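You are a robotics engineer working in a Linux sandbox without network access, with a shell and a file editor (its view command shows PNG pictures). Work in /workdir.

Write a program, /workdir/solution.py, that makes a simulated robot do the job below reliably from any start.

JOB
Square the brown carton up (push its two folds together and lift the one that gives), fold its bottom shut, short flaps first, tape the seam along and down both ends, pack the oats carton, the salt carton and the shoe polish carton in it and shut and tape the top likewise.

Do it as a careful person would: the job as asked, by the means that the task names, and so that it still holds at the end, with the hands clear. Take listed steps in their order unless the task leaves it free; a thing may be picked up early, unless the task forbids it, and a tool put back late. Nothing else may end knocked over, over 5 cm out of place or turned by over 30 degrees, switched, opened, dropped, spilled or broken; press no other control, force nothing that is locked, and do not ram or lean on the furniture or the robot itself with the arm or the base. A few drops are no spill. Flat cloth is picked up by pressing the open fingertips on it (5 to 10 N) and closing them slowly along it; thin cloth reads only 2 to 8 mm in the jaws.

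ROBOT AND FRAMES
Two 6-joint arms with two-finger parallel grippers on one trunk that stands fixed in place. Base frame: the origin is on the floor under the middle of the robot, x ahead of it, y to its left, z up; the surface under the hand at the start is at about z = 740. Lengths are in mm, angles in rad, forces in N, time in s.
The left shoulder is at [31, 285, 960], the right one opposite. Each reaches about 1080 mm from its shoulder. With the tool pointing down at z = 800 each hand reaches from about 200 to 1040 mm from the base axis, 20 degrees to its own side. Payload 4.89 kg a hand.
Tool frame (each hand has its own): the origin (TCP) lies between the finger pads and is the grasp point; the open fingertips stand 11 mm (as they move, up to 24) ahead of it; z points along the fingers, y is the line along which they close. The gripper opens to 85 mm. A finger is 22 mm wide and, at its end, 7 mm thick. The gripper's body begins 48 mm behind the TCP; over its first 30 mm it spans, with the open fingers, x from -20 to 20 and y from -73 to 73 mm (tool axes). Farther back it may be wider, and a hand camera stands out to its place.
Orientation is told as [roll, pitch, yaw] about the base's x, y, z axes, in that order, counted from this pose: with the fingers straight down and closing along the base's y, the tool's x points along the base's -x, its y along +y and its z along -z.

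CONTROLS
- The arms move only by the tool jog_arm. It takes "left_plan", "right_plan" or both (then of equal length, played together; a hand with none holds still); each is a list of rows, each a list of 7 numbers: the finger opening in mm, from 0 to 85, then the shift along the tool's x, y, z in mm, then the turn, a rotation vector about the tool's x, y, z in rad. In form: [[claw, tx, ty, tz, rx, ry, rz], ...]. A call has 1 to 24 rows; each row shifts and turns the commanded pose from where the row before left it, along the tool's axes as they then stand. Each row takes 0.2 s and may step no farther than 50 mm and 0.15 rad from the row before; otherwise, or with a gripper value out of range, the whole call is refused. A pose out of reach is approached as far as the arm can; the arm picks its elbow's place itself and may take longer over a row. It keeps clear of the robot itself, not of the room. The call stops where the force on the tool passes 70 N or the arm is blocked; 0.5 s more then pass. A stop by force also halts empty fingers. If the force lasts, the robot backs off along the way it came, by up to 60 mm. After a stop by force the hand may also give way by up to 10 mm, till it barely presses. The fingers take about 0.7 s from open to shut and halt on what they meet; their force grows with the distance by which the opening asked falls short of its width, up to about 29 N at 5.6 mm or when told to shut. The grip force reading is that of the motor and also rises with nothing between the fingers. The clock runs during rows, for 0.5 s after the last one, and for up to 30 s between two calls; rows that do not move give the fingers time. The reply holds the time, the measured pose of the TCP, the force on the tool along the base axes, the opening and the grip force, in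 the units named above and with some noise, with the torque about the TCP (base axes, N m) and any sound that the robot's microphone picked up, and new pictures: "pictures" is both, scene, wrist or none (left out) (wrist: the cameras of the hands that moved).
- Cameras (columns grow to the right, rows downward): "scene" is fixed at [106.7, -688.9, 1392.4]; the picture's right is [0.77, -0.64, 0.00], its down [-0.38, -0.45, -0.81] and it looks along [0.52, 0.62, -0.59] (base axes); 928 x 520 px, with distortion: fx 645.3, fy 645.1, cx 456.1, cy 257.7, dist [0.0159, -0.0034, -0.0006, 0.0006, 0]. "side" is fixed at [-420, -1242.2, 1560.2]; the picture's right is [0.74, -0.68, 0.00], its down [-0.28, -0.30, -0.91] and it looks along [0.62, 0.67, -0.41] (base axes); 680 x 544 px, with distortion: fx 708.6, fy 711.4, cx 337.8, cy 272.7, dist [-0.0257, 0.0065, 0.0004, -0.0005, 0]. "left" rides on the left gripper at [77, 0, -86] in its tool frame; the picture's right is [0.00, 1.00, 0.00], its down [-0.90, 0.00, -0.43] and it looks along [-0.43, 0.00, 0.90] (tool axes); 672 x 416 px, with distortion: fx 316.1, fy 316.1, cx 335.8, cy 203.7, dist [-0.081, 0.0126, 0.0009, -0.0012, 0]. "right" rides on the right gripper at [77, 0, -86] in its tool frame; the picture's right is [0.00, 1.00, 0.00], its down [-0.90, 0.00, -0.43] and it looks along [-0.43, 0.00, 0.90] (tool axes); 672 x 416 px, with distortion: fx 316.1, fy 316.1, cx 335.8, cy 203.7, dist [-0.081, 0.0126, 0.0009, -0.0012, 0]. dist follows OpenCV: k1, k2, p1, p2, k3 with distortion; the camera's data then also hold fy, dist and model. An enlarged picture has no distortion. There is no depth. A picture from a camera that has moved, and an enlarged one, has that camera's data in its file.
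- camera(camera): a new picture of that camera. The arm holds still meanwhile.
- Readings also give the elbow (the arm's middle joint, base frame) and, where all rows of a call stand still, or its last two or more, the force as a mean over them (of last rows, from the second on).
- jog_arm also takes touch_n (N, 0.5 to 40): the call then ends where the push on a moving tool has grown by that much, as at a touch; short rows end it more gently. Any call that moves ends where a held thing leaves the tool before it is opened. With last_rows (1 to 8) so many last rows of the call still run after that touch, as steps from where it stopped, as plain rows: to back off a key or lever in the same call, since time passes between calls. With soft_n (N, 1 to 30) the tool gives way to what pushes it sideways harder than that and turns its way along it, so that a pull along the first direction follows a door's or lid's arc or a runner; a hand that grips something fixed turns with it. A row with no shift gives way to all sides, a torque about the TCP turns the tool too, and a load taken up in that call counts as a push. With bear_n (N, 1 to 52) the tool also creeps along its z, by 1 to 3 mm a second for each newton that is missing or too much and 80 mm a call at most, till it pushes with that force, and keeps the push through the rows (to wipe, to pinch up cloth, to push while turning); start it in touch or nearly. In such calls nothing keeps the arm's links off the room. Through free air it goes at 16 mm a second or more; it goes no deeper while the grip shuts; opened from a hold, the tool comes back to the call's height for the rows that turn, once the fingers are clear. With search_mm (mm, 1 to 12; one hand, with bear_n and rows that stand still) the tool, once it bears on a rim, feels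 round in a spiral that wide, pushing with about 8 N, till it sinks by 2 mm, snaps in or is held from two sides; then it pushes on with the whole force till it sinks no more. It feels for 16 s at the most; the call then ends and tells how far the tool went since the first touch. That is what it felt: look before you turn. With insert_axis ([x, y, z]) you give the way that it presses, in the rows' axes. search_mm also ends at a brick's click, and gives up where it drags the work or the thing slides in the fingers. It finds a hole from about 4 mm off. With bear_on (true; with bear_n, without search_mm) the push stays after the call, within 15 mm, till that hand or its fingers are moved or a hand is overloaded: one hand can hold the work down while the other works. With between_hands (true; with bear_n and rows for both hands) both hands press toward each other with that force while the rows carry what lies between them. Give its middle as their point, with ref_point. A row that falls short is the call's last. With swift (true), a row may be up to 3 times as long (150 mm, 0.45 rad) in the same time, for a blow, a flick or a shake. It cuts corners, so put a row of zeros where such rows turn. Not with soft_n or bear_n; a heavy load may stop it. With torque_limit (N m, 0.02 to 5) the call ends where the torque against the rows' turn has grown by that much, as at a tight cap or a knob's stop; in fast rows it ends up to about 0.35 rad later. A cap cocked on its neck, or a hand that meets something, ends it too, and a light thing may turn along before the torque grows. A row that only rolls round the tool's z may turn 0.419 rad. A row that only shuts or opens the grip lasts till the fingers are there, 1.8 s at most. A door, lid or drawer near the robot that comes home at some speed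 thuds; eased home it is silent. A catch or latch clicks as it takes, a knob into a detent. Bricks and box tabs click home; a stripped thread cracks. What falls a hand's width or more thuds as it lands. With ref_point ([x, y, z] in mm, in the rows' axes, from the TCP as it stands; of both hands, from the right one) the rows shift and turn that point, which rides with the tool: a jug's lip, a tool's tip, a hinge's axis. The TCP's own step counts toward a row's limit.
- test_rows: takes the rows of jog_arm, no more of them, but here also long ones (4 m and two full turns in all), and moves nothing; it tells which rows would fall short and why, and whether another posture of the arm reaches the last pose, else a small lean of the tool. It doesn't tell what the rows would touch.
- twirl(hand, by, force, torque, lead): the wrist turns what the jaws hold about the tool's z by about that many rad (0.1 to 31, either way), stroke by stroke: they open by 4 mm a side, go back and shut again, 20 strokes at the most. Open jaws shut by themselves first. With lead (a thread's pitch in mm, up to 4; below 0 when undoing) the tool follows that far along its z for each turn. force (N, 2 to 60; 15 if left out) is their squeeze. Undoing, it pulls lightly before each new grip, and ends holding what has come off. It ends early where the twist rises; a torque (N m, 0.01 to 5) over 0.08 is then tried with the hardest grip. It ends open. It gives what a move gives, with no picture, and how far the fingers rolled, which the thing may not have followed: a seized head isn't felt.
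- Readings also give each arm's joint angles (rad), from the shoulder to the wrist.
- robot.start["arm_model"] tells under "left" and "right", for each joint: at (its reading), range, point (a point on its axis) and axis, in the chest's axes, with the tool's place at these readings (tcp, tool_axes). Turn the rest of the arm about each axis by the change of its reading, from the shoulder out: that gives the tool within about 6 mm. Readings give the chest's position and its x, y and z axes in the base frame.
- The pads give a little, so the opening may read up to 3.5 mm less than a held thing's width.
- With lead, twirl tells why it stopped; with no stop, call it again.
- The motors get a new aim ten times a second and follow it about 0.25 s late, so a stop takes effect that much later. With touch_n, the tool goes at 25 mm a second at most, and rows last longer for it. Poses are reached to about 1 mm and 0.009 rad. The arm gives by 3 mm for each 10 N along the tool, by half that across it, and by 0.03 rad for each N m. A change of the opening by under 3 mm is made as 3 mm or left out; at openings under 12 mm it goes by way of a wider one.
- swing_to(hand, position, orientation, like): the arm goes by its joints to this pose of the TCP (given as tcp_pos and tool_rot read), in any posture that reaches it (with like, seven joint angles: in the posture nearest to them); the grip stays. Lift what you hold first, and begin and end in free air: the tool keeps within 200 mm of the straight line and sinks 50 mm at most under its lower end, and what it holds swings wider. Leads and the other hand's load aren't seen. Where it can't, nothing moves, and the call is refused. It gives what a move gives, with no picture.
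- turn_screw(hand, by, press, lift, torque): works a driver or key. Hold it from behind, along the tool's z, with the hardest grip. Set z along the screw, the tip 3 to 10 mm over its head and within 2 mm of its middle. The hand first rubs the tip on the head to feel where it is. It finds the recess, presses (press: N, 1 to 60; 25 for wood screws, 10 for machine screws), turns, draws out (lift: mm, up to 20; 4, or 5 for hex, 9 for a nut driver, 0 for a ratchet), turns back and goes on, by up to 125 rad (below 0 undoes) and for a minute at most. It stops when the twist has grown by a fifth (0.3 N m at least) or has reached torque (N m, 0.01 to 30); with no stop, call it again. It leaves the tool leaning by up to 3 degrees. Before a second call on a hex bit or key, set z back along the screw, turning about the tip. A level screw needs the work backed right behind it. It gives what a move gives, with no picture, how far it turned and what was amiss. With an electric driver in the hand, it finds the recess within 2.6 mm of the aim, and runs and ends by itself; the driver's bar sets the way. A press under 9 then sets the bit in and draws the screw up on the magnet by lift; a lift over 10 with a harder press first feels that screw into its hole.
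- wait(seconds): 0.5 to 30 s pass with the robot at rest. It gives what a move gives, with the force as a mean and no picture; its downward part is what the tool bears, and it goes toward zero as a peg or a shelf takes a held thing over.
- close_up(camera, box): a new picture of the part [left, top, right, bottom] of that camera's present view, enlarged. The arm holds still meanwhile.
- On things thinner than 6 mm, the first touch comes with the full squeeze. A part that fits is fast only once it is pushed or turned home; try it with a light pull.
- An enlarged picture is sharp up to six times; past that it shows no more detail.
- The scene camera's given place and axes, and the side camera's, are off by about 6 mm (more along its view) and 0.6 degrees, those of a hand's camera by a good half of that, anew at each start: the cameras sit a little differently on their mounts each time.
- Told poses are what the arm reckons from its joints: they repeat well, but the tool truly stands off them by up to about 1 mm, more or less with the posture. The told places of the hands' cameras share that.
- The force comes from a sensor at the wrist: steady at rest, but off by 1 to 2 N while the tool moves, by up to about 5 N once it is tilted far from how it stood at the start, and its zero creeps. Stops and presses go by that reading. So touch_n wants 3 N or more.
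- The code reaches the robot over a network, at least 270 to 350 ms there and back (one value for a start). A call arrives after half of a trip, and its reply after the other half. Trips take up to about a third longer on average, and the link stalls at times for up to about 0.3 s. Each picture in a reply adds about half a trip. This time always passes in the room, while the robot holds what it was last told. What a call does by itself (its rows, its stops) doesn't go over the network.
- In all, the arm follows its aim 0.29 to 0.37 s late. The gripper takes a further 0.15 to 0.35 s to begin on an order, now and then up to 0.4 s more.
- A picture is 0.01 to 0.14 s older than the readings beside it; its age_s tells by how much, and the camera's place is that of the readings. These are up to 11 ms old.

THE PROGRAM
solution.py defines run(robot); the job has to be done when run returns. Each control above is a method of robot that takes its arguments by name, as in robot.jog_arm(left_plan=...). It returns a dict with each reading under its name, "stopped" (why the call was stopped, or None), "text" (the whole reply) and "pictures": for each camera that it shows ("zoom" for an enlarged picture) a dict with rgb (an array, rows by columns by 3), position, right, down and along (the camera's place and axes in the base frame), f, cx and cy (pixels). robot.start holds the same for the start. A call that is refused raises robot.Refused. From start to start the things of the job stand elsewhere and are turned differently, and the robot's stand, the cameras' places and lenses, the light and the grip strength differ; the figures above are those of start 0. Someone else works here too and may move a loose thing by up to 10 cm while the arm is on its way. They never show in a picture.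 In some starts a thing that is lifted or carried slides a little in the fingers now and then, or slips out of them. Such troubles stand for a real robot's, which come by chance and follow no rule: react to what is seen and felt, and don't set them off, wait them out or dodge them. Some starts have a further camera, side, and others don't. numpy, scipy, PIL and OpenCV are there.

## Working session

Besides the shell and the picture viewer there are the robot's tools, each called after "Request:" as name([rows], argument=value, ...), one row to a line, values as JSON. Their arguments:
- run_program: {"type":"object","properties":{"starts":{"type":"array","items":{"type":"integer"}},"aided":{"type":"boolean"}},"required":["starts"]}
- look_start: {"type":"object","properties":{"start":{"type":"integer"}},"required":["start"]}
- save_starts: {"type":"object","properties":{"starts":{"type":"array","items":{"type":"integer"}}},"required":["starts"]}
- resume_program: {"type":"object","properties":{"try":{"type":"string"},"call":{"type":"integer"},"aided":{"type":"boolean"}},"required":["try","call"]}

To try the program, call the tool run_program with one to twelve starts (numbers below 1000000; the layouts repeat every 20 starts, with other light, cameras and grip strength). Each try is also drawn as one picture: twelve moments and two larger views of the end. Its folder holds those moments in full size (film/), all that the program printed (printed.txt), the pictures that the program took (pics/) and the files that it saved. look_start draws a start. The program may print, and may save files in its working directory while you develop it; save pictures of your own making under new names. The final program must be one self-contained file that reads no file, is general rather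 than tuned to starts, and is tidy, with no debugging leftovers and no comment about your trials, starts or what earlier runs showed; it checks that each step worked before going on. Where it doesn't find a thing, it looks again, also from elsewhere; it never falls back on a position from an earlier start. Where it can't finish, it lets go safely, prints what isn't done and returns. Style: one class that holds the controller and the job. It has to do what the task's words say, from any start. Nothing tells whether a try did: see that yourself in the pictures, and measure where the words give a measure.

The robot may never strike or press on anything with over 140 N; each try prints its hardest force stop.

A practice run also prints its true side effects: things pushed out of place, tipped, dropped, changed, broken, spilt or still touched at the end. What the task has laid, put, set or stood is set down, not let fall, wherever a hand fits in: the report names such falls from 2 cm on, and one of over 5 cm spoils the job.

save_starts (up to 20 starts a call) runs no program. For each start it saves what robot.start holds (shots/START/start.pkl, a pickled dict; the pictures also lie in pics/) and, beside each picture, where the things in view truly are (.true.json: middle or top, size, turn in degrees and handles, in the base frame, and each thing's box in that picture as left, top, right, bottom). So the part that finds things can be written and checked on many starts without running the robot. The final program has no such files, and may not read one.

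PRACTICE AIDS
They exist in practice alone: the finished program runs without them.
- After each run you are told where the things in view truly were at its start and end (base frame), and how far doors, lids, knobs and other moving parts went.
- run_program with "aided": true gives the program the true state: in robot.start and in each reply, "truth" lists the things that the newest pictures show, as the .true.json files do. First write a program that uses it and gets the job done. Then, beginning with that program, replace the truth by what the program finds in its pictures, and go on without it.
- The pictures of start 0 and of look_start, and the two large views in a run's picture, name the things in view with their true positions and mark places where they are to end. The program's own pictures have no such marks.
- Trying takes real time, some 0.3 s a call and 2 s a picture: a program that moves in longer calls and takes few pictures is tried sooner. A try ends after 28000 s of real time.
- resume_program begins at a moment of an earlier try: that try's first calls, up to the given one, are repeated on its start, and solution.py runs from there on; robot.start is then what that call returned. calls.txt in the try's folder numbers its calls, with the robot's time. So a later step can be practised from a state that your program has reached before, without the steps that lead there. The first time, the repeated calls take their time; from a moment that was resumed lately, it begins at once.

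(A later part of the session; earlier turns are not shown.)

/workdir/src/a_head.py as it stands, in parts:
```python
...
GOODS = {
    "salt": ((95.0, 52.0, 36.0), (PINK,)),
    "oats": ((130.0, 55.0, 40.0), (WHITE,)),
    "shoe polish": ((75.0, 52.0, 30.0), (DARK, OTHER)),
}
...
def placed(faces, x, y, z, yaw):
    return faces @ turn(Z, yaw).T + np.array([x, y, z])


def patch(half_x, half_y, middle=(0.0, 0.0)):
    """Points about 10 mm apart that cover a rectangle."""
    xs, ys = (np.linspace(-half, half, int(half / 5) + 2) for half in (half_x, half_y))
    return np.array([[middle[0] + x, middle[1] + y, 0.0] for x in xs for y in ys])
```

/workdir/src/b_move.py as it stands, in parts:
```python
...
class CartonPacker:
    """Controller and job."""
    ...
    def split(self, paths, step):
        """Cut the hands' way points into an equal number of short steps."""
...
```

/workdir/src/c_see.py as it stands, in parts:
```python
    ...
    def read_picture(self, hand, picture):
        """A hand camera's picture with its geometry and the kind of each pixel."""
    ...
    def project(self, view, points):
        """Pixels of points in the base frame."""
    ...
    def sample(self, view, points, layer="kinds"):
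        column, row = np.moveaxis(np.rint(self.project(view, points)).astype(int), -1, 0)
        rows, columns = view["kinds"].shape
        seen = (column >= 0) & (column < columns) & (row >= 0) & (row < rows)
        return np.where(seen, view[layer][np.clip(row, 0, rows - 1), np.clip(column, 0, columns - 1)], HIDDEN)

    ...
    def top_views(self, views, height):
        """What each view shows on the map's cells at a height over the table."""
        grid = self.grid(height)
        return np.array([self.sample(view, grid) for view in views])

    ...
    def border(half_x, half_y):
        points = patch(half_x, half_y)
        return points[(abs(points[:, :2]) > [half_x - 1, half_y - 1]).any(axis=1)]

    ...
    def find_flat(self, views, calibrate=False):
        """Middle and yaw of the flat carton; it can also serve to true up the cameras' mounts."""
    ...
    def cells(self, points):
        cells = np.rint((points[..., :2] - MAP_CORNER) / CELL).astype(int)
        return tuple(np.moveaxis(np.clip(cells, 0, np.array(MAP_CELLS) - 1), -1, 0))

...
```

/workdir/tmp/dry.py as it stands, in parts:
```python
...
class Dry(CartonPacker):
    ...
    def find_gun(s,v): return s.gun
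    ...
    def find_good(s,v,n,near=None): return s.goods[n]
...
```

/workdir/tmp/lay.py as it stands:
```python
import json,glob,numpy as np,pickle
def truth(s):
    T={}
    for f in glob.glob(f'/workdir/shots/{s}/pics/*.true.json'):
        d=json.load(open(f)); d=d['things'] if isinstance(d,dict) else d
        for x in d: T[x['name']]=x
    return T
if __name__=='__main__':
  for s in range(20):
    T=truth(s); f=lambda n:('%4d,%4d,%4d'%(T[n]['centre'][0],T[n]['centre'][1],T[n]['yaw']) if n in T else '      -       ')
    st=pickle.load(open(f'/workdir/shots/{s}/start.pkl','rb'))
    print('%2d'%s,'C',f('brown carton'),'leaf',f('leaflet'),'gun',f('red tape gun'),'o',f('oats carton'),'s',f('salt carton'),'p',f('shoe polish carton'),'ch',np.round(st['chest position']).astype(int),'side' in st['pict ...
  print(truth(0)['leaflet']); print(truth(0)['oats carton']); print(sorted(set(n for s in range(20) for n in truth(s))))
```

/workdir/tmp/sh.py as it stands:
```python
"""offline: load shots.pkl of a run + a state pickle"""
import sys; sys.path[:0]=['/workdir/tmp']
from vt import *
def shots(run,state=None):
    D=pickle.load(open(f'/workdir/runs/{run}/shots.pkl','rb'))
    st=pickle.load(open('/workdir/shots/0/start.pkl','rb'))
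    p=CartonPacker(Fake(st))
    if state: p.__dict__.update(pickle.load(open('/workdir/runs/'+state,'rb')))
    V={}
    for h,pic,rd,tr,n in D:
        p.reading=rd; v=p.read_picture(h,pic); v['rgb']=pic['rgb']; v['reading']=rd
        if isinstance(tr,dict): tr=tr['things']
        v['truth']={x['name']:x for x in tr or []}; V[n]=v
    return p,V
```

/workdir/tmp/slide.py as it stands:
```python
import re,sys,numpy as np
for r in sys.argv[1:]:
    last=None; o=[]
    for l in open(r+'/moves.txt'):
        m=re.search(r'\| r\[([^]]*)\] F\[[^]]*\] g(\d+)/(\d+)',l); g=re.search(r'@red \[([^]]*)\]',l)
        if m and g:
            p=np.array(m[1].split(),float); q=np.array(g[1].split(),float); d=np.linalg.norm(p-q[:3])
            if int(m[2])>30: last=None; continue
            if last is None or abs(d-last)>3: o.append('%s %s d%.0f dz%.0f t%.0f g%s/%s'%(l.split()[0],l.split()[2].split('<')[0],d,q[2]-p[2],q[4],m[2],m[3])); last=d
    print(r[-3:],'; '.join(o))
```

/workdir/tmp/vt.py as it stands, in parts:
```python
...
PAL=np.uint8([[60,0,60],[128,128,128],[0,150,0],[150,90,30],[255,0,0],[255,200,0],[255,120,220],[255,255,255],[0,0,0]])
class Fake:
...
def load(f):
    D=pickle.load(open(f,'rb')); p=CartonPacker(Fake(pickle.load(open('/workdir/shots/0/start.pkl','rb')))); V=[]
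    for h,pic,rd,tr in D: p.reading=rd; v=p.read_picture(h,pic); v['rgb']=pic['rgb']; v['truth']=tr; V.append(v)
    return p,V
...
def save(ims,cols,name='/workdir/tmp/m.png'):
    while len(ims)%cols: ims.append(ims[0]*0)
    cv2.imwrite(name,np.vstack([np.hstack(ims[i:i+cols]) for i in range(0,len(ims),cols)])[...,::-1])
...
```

```bash
cd /workdir && cat > tmp/moved.py <<'P'
"""list jumps of things while no hand holds/pushes them"""
import re,sys,numpy as np
for r in sys.argv[1:]:
    was={}; o=[]
    for l in open(r+'/moves.txt'):
        w=l.split()
        if w[1]=='see': continue
        it=[(m[1],m[2]) for m in re.finditer(r'@(\w+) ?\[([^]]*)\]',l)]+[('c',m[1]) for m in re.finditer(r' c\[([^]]*)\]',l)]
        for n,q in it:
            q=np.array(q.split(),float)
            if n in was and np.linalg.norm(q[:2]-was[n][:2])>12:
                busy={'c':('handle','lift_fold','slide_flat'),'red':('swing_gun','lay_tape','roll','press','carry','put_gun'),}.get(n,('pack_good',))
                if not any(b in w[2] for b in busy): o.append('%s %s %s %s->%s'%(w[0],w[2],n,was[n][:4].astype(int),q[:4].astype(int)))
            was[n]=q
    print(r[-3:],'; '.join(o))
P
python tmp/moved.py runs/042_*; cat > tmp/t1.py <<'P'
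from sh import *
p,V=shots('042_start107')
views=list(V.values())
print(p.find_flat(views[:6],calibrate=True))
for n in GOODS: print(n,p.find_good(views[:6],n),p.find_good(views,n))
print(p.find_gun(views[:6]))
pal=np.uint8([[0,0,0],[128,128,128],[0,160,0],[150,100,50],[255,0,0],[255,180,0],[255,120,200],[255,255,255],[30,30,120]])
im=np.vstack([np.hstack([views[i]['rgb'],pal[views[i]['kinds']]]) for i in (2,4)])
cv2.imwrite('/workdir/tmp/m.png',im[...,::-1])
P
cd tmp; python t1.py; cat vt.py
```

```text
105 
107 
108 
109 
110 
111 
113 
114 
[ 646.4 -165.   -90. ]
salt None None
oats [694.  190.2  74.3] [693.8 190.2  74.4]
shoe polish [530.5 132.4  95.9] [530.5 133.   95.8]
[ 584.2 -553.6    9.5]
import sys,pickle,time,glob; sys.path[:0]=['/workdir','/workdir/tmp']
import numpy as np, cv2
exec(''.join(open(f).read() for f in sorted(glob.glob('/workdir/src/*.py'))))
from lay import truth
np.set_printoptions(precision=1,suppress=True,linewidth=200)
PAL=np.uint8([[60,0,60],[128,128,128],[0,150,0],[150,90,30],[255,0,0],[255,200,0],[255,120,220],[255,255,255],[0,0,0]])
class Fake:
    def __init__(s,st): s.start=st
def load(f):
    D=pickle.load(open(f,'rb')); p=CartonPacker(Fake(pickle.load(open('/workdir/shots/0/start.pkl','rb')))); V=[]
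    for h,pic,rd,tr in D: p.reading=rd; v=p.read_picture(h,pic); v['rgb']=pic['rgb']; v['truth']=tr; V.append(v)
    return p,V
def draw(p,v,faces,base='kinds'):
    im=(PAL[v['kinds']] if base=='kinds' else v['rgb']).copy()
    for F in faces:
        for f in F: cv2.polylines(im,[np.int32(p.project(v,f)*8)],True,(0,255,255),1,cv2.LINE_AA,3)
    return im
def save(ims,cols,name='/workdir/tmp/m.png'):
    while len(ims)%cols: ims.append(ims[0]*0)
    cv2.imwrite(name,np.vstack([np.hstack(ims[i:i+cols]) for i in range(0,len(ims),cols)])[...,::-1])
def report(p,V,T):
    o=''
    t=T['brown carton']; f=p.find_flat(V); o+='flat %s '%(f if f is None else f-np.r_[np.array(t['centre'][:2])+85*heading(t['yaw'])[:2],t['yaw']])
    for n in GOODS:
        t=T[n+' carton']; g=p.find_good(V,n); o+='%s %s '%(n[:4],g if g is None else np.r_[g[:2]-t['centre'][:2],wrap(g[2]-t['yaw'],0,180)])
    g=p.find_gun(V); t=T.get('red tape gun'); o+='gun %s'%(g-np.r_[t['handles'][0][:2],t['yaw']] if t and g is not None else g)
    return o
if __name__=='__main__':
  for s in (1,3,4,6):
    p,V=load(f'/workdir/runs/026_start{s}/survey.pkl'); T=truth(s); t0=time.time()
    print(s,report(p,V,T)); f=p.find_flat(V,True); print('  mounts',p.mount['left']*[1,1,1,10,10,10],p.mount['right']*[1,1,1,10,10,10]); print(' ',report(p,V,T),'%.1fs'%(time.time()-t0))
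    if s==4:
        g=p.find_gun(V); F=[placed(flat_faces(),f[0],f[1],740,f[2]),placed(gun_faces(),g[0],g[1],769,g[2])]
        save([draw(p,v,F) for v in V],3)
```

View /workdir/tmp/m.png

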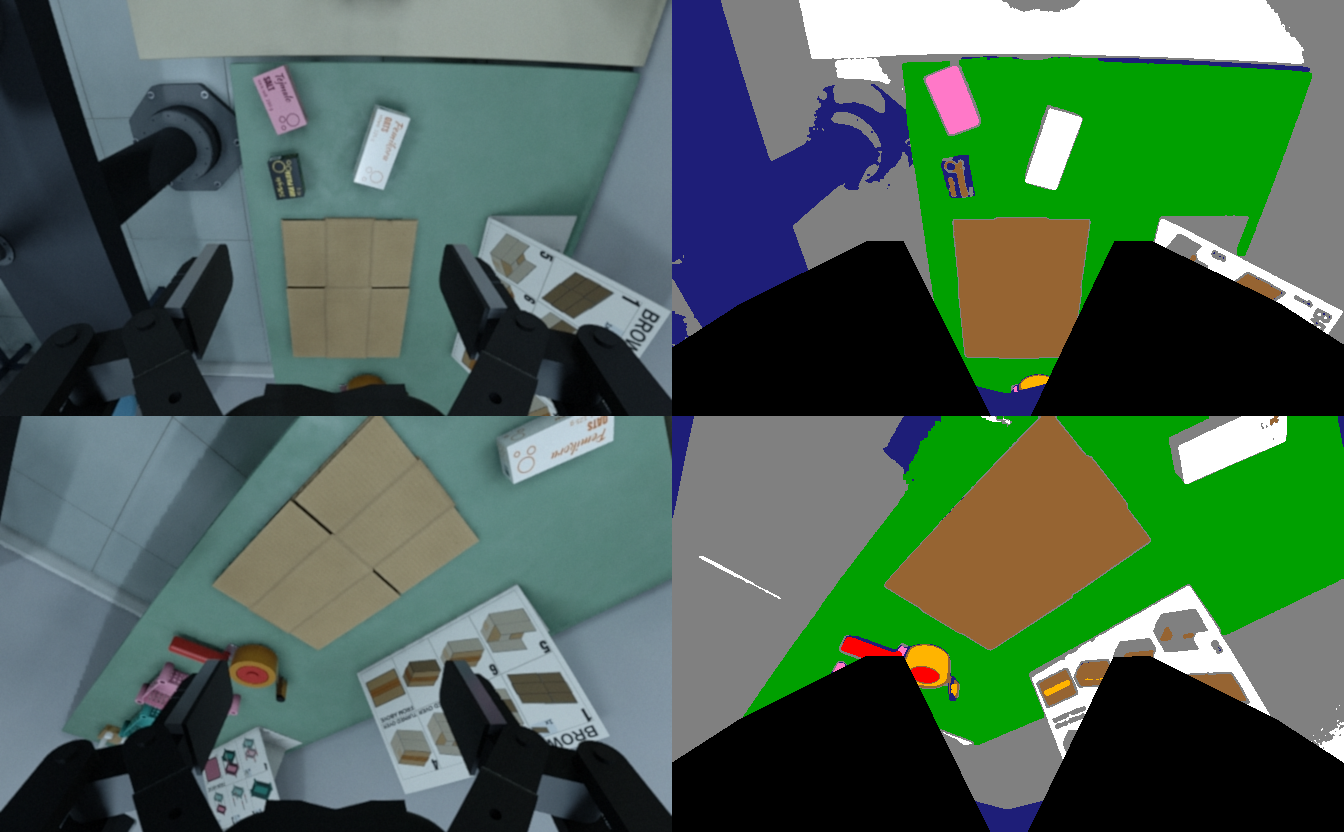

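```bash
cd /workdir/tmp && cat > t1.py <<'P'
from sh import *
p,V=shots('042_start107')
views=list(V.values())[:6]
p.find_flat(views[:6],calibrate=True)
bm=CartonPacker.best_matches; ft=CartonPacker.fit
def b(*a): r=bm(*a); print(r); return r
def f(*a): r=ft(p,*a); print('  fit',r); return r
p.best_matches=b; p.fit=f
p.find_good(views,'salt')
tops=p.top_views(views,36.)
c=p.cells(np.array([531.,269.,0])); print(tops[:,c[0],c[1]])
print([p.sample(v,np.array([531,269,776.])) for v in views],[p.project(v,np.array([531,269,776.])) for v in views])
P
python t1.py
```

```text
[array([532., 270., 110.]), array([ 586., -735.,   90.]), array([ 730., -720.,    0.])]
  fit (array([532.3, 273. , 111. ]), np.float64(0.4658385093167702))
  fit (array([ 579.2, -736.2,   92.2]), np.float64(0.41379310344827586))
  fit (array([ 730.3, -717. ,    5.7]), np.float64(0.2755102040816326))
[0 6 6 0 0 6]
[array(0, dtype=uint8), array(6, dtype=uint8), array(6, dtype=uint8), array(0, dtype=uint8), array(0, dtype=uint8), array(6, dtype=uint8)] [array([ 261.5, -158.1]), array([375.8, 359.3]), array([279.3, 102.4]), array([366.9, 424.7]), array([ 580.9, -166.8]), array([507.6, 238.1])]
```

```bash
cd /workdir/tmp && cat > t1.py <<'P'
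from sh import *
ims=[]
for run,lo,hi in (('042_start108',161,229),('042_start114',166,238)):
    p,V=shots(run)
    ks=[k for k in V if lo<k<hi and V[k]['hand']=='left']
    print(ks,[V[k]['reading']['left_finger_gap'] for k in ks])
    for k in ks[-2:]: ims+= [V[k]['rgb'],PAL[V[k]['kinds']]]
save([cv2.resize(i,None,fx=.75,fy=.75,interpolation=cv2.INTER_AREA) for i in ims],2)
P
python t1.py
```

```text
[163, 166, 168, 173, 184, 186, 189, 191, 197, 208, 210, 213, 215, 220, 228] [85.2, 85.2, 73.9, 52.3, 85.2, 85.2, 85.2, 71.3, 52.3, 85.2, 85.2, 85.2, 71.3, 51.6, 85.2]
[168, 171, 173, 178, 189, 191, 194, 196, 198, 204, 215, 217, 220, 223, 229, 237] [85.1, 85.1, 74.4, 52.2, 85.1, 85.1, 85.1, 85.1, 71.0, 52.5, 85.1, 85.1, 85.1, 71.0, 51.4, 85.1]
```

View /workdir/tmp/m.png

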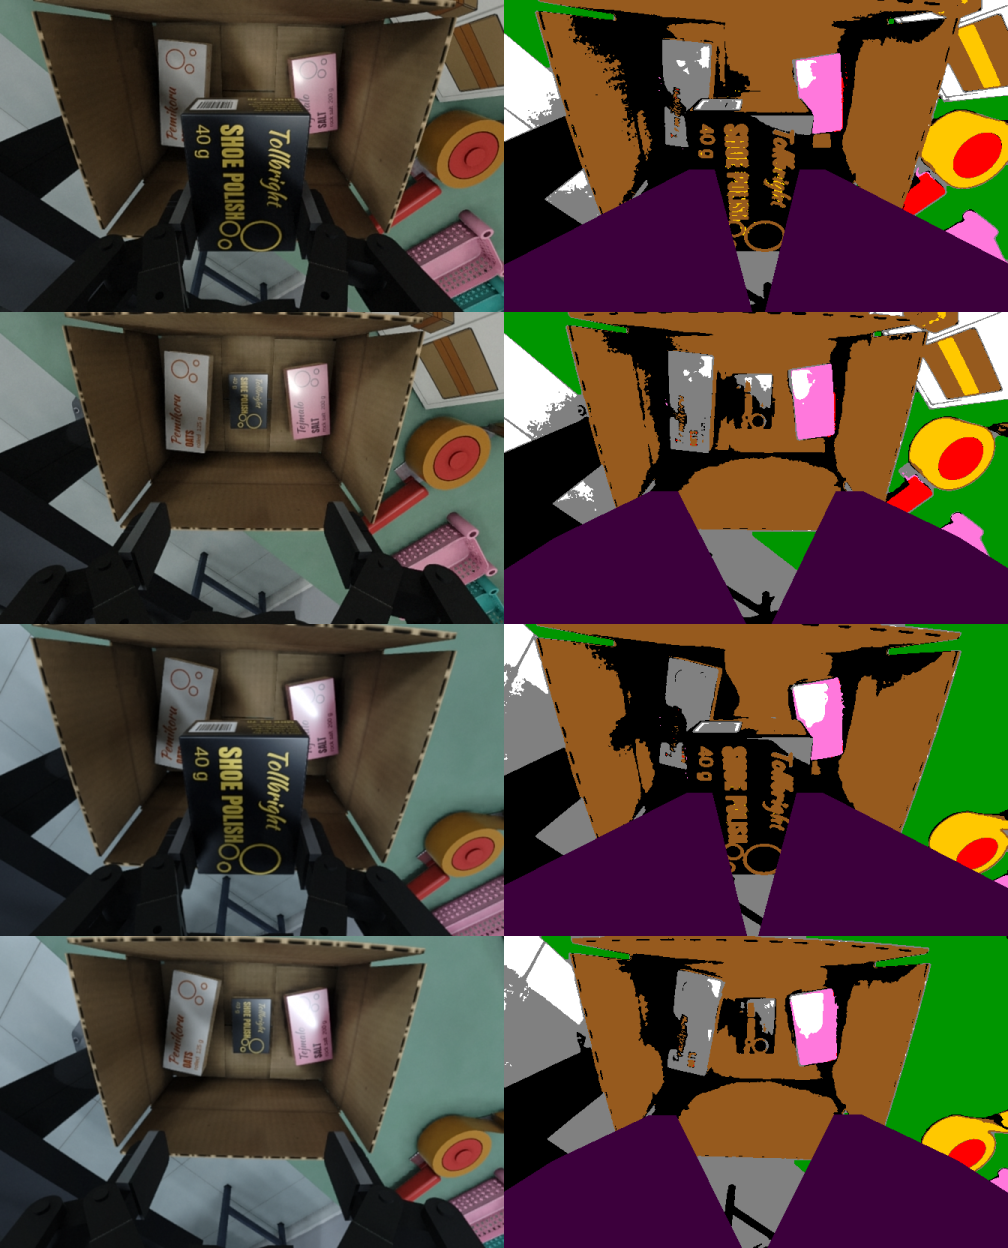

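```bash
cd /workdir
cd tmp && cat > t1.py <<'P'
from sh import *
np.set_printoptions(precision=2)
ims=[]
for run,k in (('042_start108',228),('042_start110',236),('042_start111',238),('042_start114',237)):
    p,V=shots(run); v=V[k]; T=v['truth']
    c=np.log(cv2.GaussianBlur(np.float32(v['rgb']),(0,0),.7)+4); t=np.dstack([c[...,0]-c[...,1],c[...,2]-c[...,1],c[...,1]])
    p2,_=shots(run); p.green={}
    for kk in V:
        if kk<=k: p.reading=V[kk]['reading']; 
    D=pickle.load(open(f'/workdir/runs/{run}/shots.pkl','rb'))
    for h,pic,rd,tr,n in D:
        if n<=k: p.reading=rd; p.read_picture(h,pic)
    t=t-p.green['left']
    for i,n in enumerate('rbl'): v[n]=t[...,i]
    o=run[-3:]
    for n in GOODS:
        x=T[n+' carton']; s=GOODS[n][0]; P=placed(patch(s[0]/2-6,s[1]/2-6),x['centre'][0],x['centre'][1],x['centre'][2]+s[2]/2,x['yaw'])
        o+=' | %s r%s b%s'%(n[:4],np.percentile(p.sample(v,P,'r'),[20,80]),np.percentile(p.sample(v,P,'b'),[20,80]))
    m=(np.array(T['brown carton left wall']['centre'])+T['brown carton right wall']['centre'])/2
    P=placed(p.border(117,82),m[0],m[1],775,-45); o+=' | wall r%s b%s l%s'%tuple(np.percentile(p.sample(v,P,q),[5,50,95]) for q in 'rbl')
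    print(o)
    g=lambda a:cv2.applyColorMap(np.uint8(np.clip(a,0,1)*255),cv2.COLORMAP_JET)[...,::-1]
    ims+=[g(t[...,0])[:300,120:540],g(.25-t[...,1])[:300,120:540]]
save([cv2.resize(i,None,fx=.7,fy=.7) for i in ims],4)
P
python t1.py
```

```text
108 | salt r[0.39 0.58] b[0.17 0.23] | oats r[0.25 0.32] b[0.05 0.1 ] | shoe r[0.18 0.29] b[-0.12  0.17] | wall r[0.3  0.5  0.59] b[-0.31 -0.22  0.07] l[-2.81 -1.43 -0.69]
110 | salt r[0.33 0.51] b[0.16 0.21] | oats r[0.23 0.28] b[0.03 0.09] | shoe r[0.15 0.27] b[-0.11  0.16] | wall r[0.37 0.46 0.54] b[-0.31 -0.24 -0.1 ] l[-2.74 -1.57 -0.58]
111 | salt r[0.35 0.51] b[0.14 0.21] | oats r[0.25 0.4 ] b[0.01 0.09] | shoe r[0.17 0.26] b[-0.02  0.18] | wall r[0.25 0.49 0.64] b[-0.35 -0.2   0.16] l[-3.08 -1.55 -0.36]
114 | salt r[0.3  0.62] b[0.12 0.26] | oats r[0.24 0.29] b[0.05 0.1 ] | shoe r[0.16 0.29] b[-0.14  0.2 ] | wall r[0.28 0.47 0.53] b[-0.26 -0.19  0.08] l[-2.71 -1.45 -0.76]
```

View /workdir/tmp/m.png

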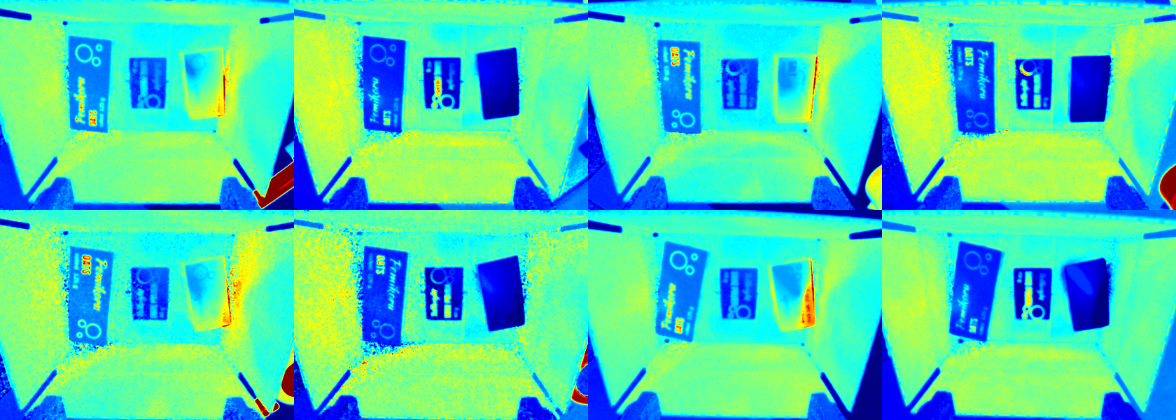

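```bash
cd /workdir && cat tmp/dry.py tmp/lay.py; sed -n 1,60p kin.py | cut -c1-200
```

```text
import sys,glob,inspect; sys.path[:0]=['/workdir','/workdir/tmp']
import kin, numpy as np
exec(''.join(open(f).read() for f in sorted(glob.glob('/workdir/src/*.py'))))
RG={h:np.degrees(kin.M[h]['range']) for h in HANDS}
class Sim:
    def __init__(s):
        s.q={h:np.array(kin.M[h]['at']) for h in HANDS}; s.c={h:kin.fk(h,s.q[h])[:2] for h in HANDS}; s.g={h:85 for h in HANDS}; s.start=dict(s.rd(),arm_model=kin.M,**{'chest position':[0,0,960]}); s.bad={}
    def rd(s):
        o={'stopped':None}
        for h in HANDS: o.update({h+'_tcp_pos':s.c[h][0],h+'_tool_rot':Rotation.from_matrix(s.c[h][1]@DOWN).as_euler('xyz'),h+'_ft_force':np.zeros(3),h+'_finger_gap':s.g[h]})
        return o
    def note(s,k,v):
        st=[x for x in inspect.stack(0)[2:9] if x.function not in('move','flanking','travel','jog_arm','look','search','<module>','<dictcomp>','trial')]
        k=(st[0].function if st else "",k); s.bad[k]=min(s.bad.get(k,999),v)
    def wait(s,**k): return s.rd()
    def jog_arm(s,left_plan=None,right_plan=None,**k):
        P={h:p for h,p in zip(HANDS,(left_plan,right_plan)) if p}; n=len(next(iter(P.values()))); acc=0
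        for i in range(n):
            for h,p in P.items():
                r=np.array(p[i]); assert np.linalg.norm(r[1:4])<=50 and np.linalg.norm(r[4:])<=.15
                c,R=s.c[h]; s.c[h]=(c+R@r[1:4],R@Rotation.from_rotvec(r[4:]).as_matrix()); s.g[h]=r[0]; acc+=np.linalg.norm(r[1:4])+200*np.linalg.norm(r[4:])
            if acc<45 and i<n-1: continue
            acc=0
            for h in P:
                q0=s.q[h]; q,e=kin.ik(h,*s.c[h],q0,12); D=np.degrees(q)
                if e>5e-3: s.note(h[0]+' reach',-e*300); continue
                s.q[h]=q
                for j in(0,1,3,4,5,6):
                    m=min(D[j]-RG[h][j,0],RG[h][j,1]-D[j])
                    if m<(12 if j==3 else 6): s.note(h[0]+' q%d'%(j+1),m)
                m=abs(wrap(D[5],0,180))
                if m<12: s.note(h[0]+' sing',m)
            C={h:kin.caps(h,s.q[h],h=='right' and s.p.held['right']) for h in HANDS}; g=kin.gap(C['left'],C['right'])
            if g[0]<12: s.note('arms %s/%s'%g[1:],g[0])
            for h in P:
                for nme in('fore','w12','w2','w3','elbow'):
                    a,b,r=C[h][nme]
                    for t in np.linspace(0,1,5):
                        x=a+(b-a)*t
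                        if x[2]-r<790 and x[0]>340: s.note(h[0]+' low '+nme,x[2]-r-740)
                        if s.p.foot and x[0]<s.p.foot+60 and -480<x[1]<20+r:
                            zz=np.clip(x[2],740,1005); d=np.hypot(max(s.p.foot+(zz-740)*.42-x[0],0)*.92,x[2]-zz)-r
                            if d<15: s.note(h[0]+' leaf '+nme,d)
                        k=s.p.carton
                        if k and k['stance']!='lying':
                            l=turn(Z,-k['yaw'])@(x-k['middle']); d=np.linalg.norm(np.maximum(abs(l)-[124,88,137 if s.p.open else 55],0))-r
                            if d<10: s.note(h[0]+' box '+nme,d)
        return s.rd()
class Dry(CartonPacker):
    carton=None; open=True; foot=None
    def view(s,h): return None
    def find_carton(s,v,g,f,sp): return dict(g,flaps=np.array(f))
    def find_gun(s,v): return s.gun
    def find_held_gun(s,v): return None
    def find_good(s,v,n,near=None): return s.goods[n]
    def feel_down(s,h,d): s.move(**{h:shifted(s.aim[h],-10*Z)}); return 10.
    def press(s,h,pose,d,f,w,g): s.open=False; s.move(**{h:pose(5)}); return 5.
    def work_place(s): return s.wp
    def crowding(s,*a): return 0
    def force(s,h): s.k=getattr(s,'k',0)+1; return heading(s.carton['yaw'])*(20 if h=='right' and s.k%4==3 else 0)
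    def grip(s,h,g): CartonPacker.grip(s,h,g); return 22 if g==0 else g+6.5
    def handle(s,m): s.k=0; s.open=True; CartonPacker.handle(s,m)
def trial(wp,gun,foot,steps):
    r=Sim(); p=r.p=Dry(r); p.wp=np.array(wp,float); p.gun=np.array(gun,float); p.foot=foot; p.headroom=None
    p.goods={'oats':np.array([870,50,110.]),'salt':np.array([420,170,-10.]),'shoe polish':np.array([640,300,-70.])}
    p.carton={'stance':'lying','middle':np.array([wp[0]+30,wp[1]-70,828.]),'yaw':-90.,'shear':76}; p.see_carton()
    for st in steps: getattr(p,st)()
    print(wp,'; '.join('%s %s %.0f'%(*k,v) for k,v in r.bad.items()),flush=True)
if __name__=='__main__':
    S=sys.argv[1].split(',') if len(sys.argv)>1 else ['stand_bottom_up','fold_flaps','tape','stand_upright','pack','fold_flaps','tape']
    for wp,gun,foot in(((530,-200),(540,-620,28),740),((610,-180),(580,-700,10),830),((630,-265),(690,-720,22),890),((630,-130),(670,-500,30),900)): trial(wp,gun,foot,S)
import json,glob,numpy as np,pickle
def truth(s):
    T={}
    for f in glob.glob(f'/workdir/shots/{s}/pics/*.true.json'):
        d=json.load(open(f)); d=d['things'] if isinstance(d,dict) else d
        for x in d: T[x['name']]=x
    return T
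if __name__=='__main__':
  for s in range(20):
    T=truth(s); f=lambda n:('%4d,%4d,%4d'%(T[n]['centre'][0],T[n]['centre'][1],T[n]['yaw']) if n in T else '      -       ')
    st=pickle.load(open(f'/workdir/shots/{s}/start.pkl','rb'))
    print('%2d'%s,'C',f('brown carton'),'leaf',f('leaflet'),'gun',f('red tape gun'),'o',f('oats carton'),'s',f('salt carton'),'p',f('shoe polish carton'),'ch',np.round(st['chest position']).astype(int),'side' in st['pictures'])
  print(truth(0)['leaflet']); print(truth(0)['oats carton']); print(sorted(set(n for s in range(20) for n in truth(s))))
import numpy as np, pickle
from lib import *
M=pickle.load(open('/workdir/shots/0/start.pkl','rb'))['arm_model']; CH=A(0,0,960)
def fk(h,q,pts=False):
    m=M[h]; R=np.eye(3); t=np.zeros(3); ax=[]; pt=[]
    for i in range(7):
        a=np.array(m['axis'][i]); p=np.array(m['point'][i]); ax.append(R@a); pt.append(R@p+t+CH)
        Q=Rot.from_rotvec(a*(q[i]-m['at'][i])).as_matrix(); t=R@(p-Q@p)+t; R=R@Q
    P=R@np.array(m['tcp'])+t+CH; T=R@np.array(m['tool_axes']).T
    return (P,T,np.array(ax),np.array(pt))
def ik(h,P,R,q,it=30):
    q=np.array(q,float)
    for _ in range(it):
        p,T,ax,pt=fk(h,q); e=np.r_[(P-p)/300,Rot.from_matrix(R@T.T).as_rotvec()]
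        if np.abs(e).max()<1e-3: break
        J=np.vstack([np.cross(ax,p-pt).T/300,ax.T]); d=J.T@np.linalg.solve(J@J.T+1e-4*np.eye(6),e); q+=d*min(1,.3/np.abs(d).max())
    return q,np.abs(e).max()
def follow(h,poses,q=None,show=True):
    q=np.array(M[h]['at']) if q is None else q; P,R=fk(h,q)[:2]; rg=np.array(M[h]['range'])
    for P1,R1 in poses:
        P1=np.array(P1,float); rv=Rot.from_matrix(R1@R.T).as_rotvec(); n=int(max(np.linalg.norm(P1-P)/25,np.linalg.norm(rv)/.07,1)); bad=0; st=0
        for k in range(1,n+1):
            q0=q; q,e=ik(h,P+(P1-P)*k/n,Rot.from_rotvec(rv*k/n).as_matrix()@R,q); st=max(st,np.abs(q-q0).max())
            bad=max(bad,e>5e-3,2*((q<rg[:,0]-1e-6)|(q>rg[:,1]+1e-6)).any())
        P,R=P1,R1; pt=fk(h,q)[3]
        if show: print(h[0],P.round(),'q',np.degrees(q[[0,1,3,4,5,6]]).round(),'step %.2f'%st,'BAD%d'%bad if bad else '','elbow',pt[3].round(),'w1',pt[4].round(),'w2',pt[5].round(),'w3',pt[6].round())
    return q
def segd(p,q,r,s):
    t=np.linspace(0,1,12)[:,None]; a=p+(q-p)*t; d=s-r; k=np.clip((a-r)@d/max(d@d,1e-9),0,1)[:,None]
    return np.linalg.norm(a-r-k*d,axis=1).min()
def caps(h,q,gun=False):
    P,T,ax,pt=fk(h,q); x,y,z=T.T; wc=pt[6]-100*z; lat=ax[3]*((pt[4]-pt[3])@ax[3]); sh=pt[1]+ax[1]*((pt[3]-pt[1])@ax[1])
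    C={'upper':(sh,pt[3],60),'elbow':(pt[3],pt[3]+lat,62),'fore':(pt[3]+lat,pt[4],45),'w12':(pt[4]-(pt[5]-pt[4])*.2,pt[5],48),'w2':(pt[5]+(pt[5]-wc)*.2,wc,48),'w3':(wc-20*z,P-135*z,40),'grip':(P-65*z-
    if gun:
        xg=(x+z)/2**.5; yg=-y; C['handle']=(P-90*xg,P+30*xg,18); C['roll']=(P+89*xg+26*yg,P+90*xg+26*yg,58)
    return C
def gap(a,b): return min((segd(*a[i][:2],*b[j][:2])-a[i][2]-b[j][2],i,j) for i in a for j in b)
def track(h,poses,q):
    P,R=fk(h,q)[:2]; out=[]
    for p in poses:
        P1,R1=np.array(p[0],float),p[1]; rv=Rot.from_matrix(R1@R.T).as_rotvec(); n=int(max(np.linalg.norm(P1-P)/60,np.linalg.norm(rv)/.2,1))
        for k in range(1,n+1): q,e=ik(h,P+(P1-P)*k/n,Rot.from_rotvec(rv*k/n).as_matrix()@R,q); out.append((q,e))
        P,R=P1,R1
    return out
```

```bash
cd /workdir/tmp && cat > t1.py <<'P'
from lay import *
print([(s,truth(s)['red tape gun']['yaw']) for s in range(20) if 'red tape gun' in truth(s)]); print(truth(7)['red tape gun'])
from sh import *
ims=[]
for run in ('042_start108','042_start110','042_start113','042_start114','042_start111','042_start105'):
    import glob
    st=sorted(glob.glob(f'/workdir/runs/{run}/state*.pkl'),key=lambda f:int(f.split('state')[-1][:-4]))[3]
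    S=pickle.load(open(st,'rb')); p=CartonPacker(Fake(pickle.load(open('/workdir/shots/0/start.pkl','rb')))); p.__dict__.update(S)
    im=np.uint8(np.dstack([np.minimum(p.headroom,200)]*3)); im[p.room==0]=(255,80,80); im[p.headroom==0]=(200,0,200)
    m=p.carton['middle']; c=p.cells(placed(patch(124,88),m[0],m[1],0,-45)); im[c]=(255,200,0)
    im[int((p.near_edge-250)/3)]=(0,255,0)
    ims.append(im[::-1,::-1][20:,40:])
save(ims,3)
P
python t1.py
```

```text
[(1, 22.0), (2, -4.0), (3, 1.0), (10, 29.0), (12, 10.0), (17, 10.0), (18, 30.0)]Traceback (most recent call last):
  File "/workdir/tmp/t1.py", line 2, in <module>
    print([(s,truth(s)['red tape gun']['yaw']) for s in range(20) if 'red tape gun' in truth(s)]); print(truth(7)['red tape gun'])
                                                                                                         ~~~~~~~~^^^^^^^^^^^^^^^^
KeyError: 'red tape gun'
```

View /workdir/tmp/m.png

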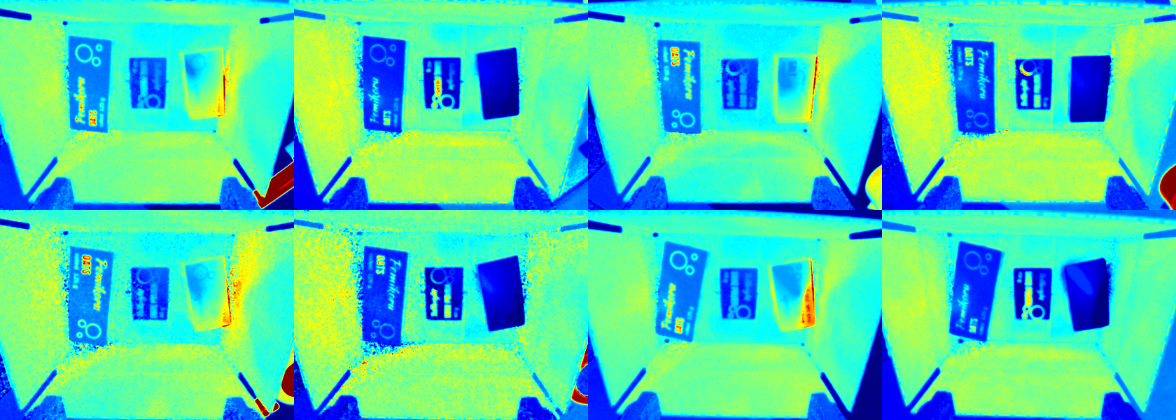

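```bash
cd /workdir/tmp && sed -i "s/print(truth(7)\['red tape gun'\])/print(truth(12)['red tape gun'])/" t1.py && python t1.py && python - <<'P'
import cv2
print(cv2.imread('/workdir/tmp/m.png').shape)
P
```

```text
[(1, 22.0), (2, -4.0), (3, 1.0), (10, 29.0), (12, 10.0), (17, 10.0), (18, 30.0)]
{'name': 'red tape gun', 'centre': [619.0, -571.0, 769.0], 'size': [307.0, 125.0, 58.0], 'yaw': 10.0, 'tilt': 0, 'foot_top_z': [740.0, 798.0], 'handles': [[530.0, -604.0, 769.0]]}
(520, 1290, 3)
```

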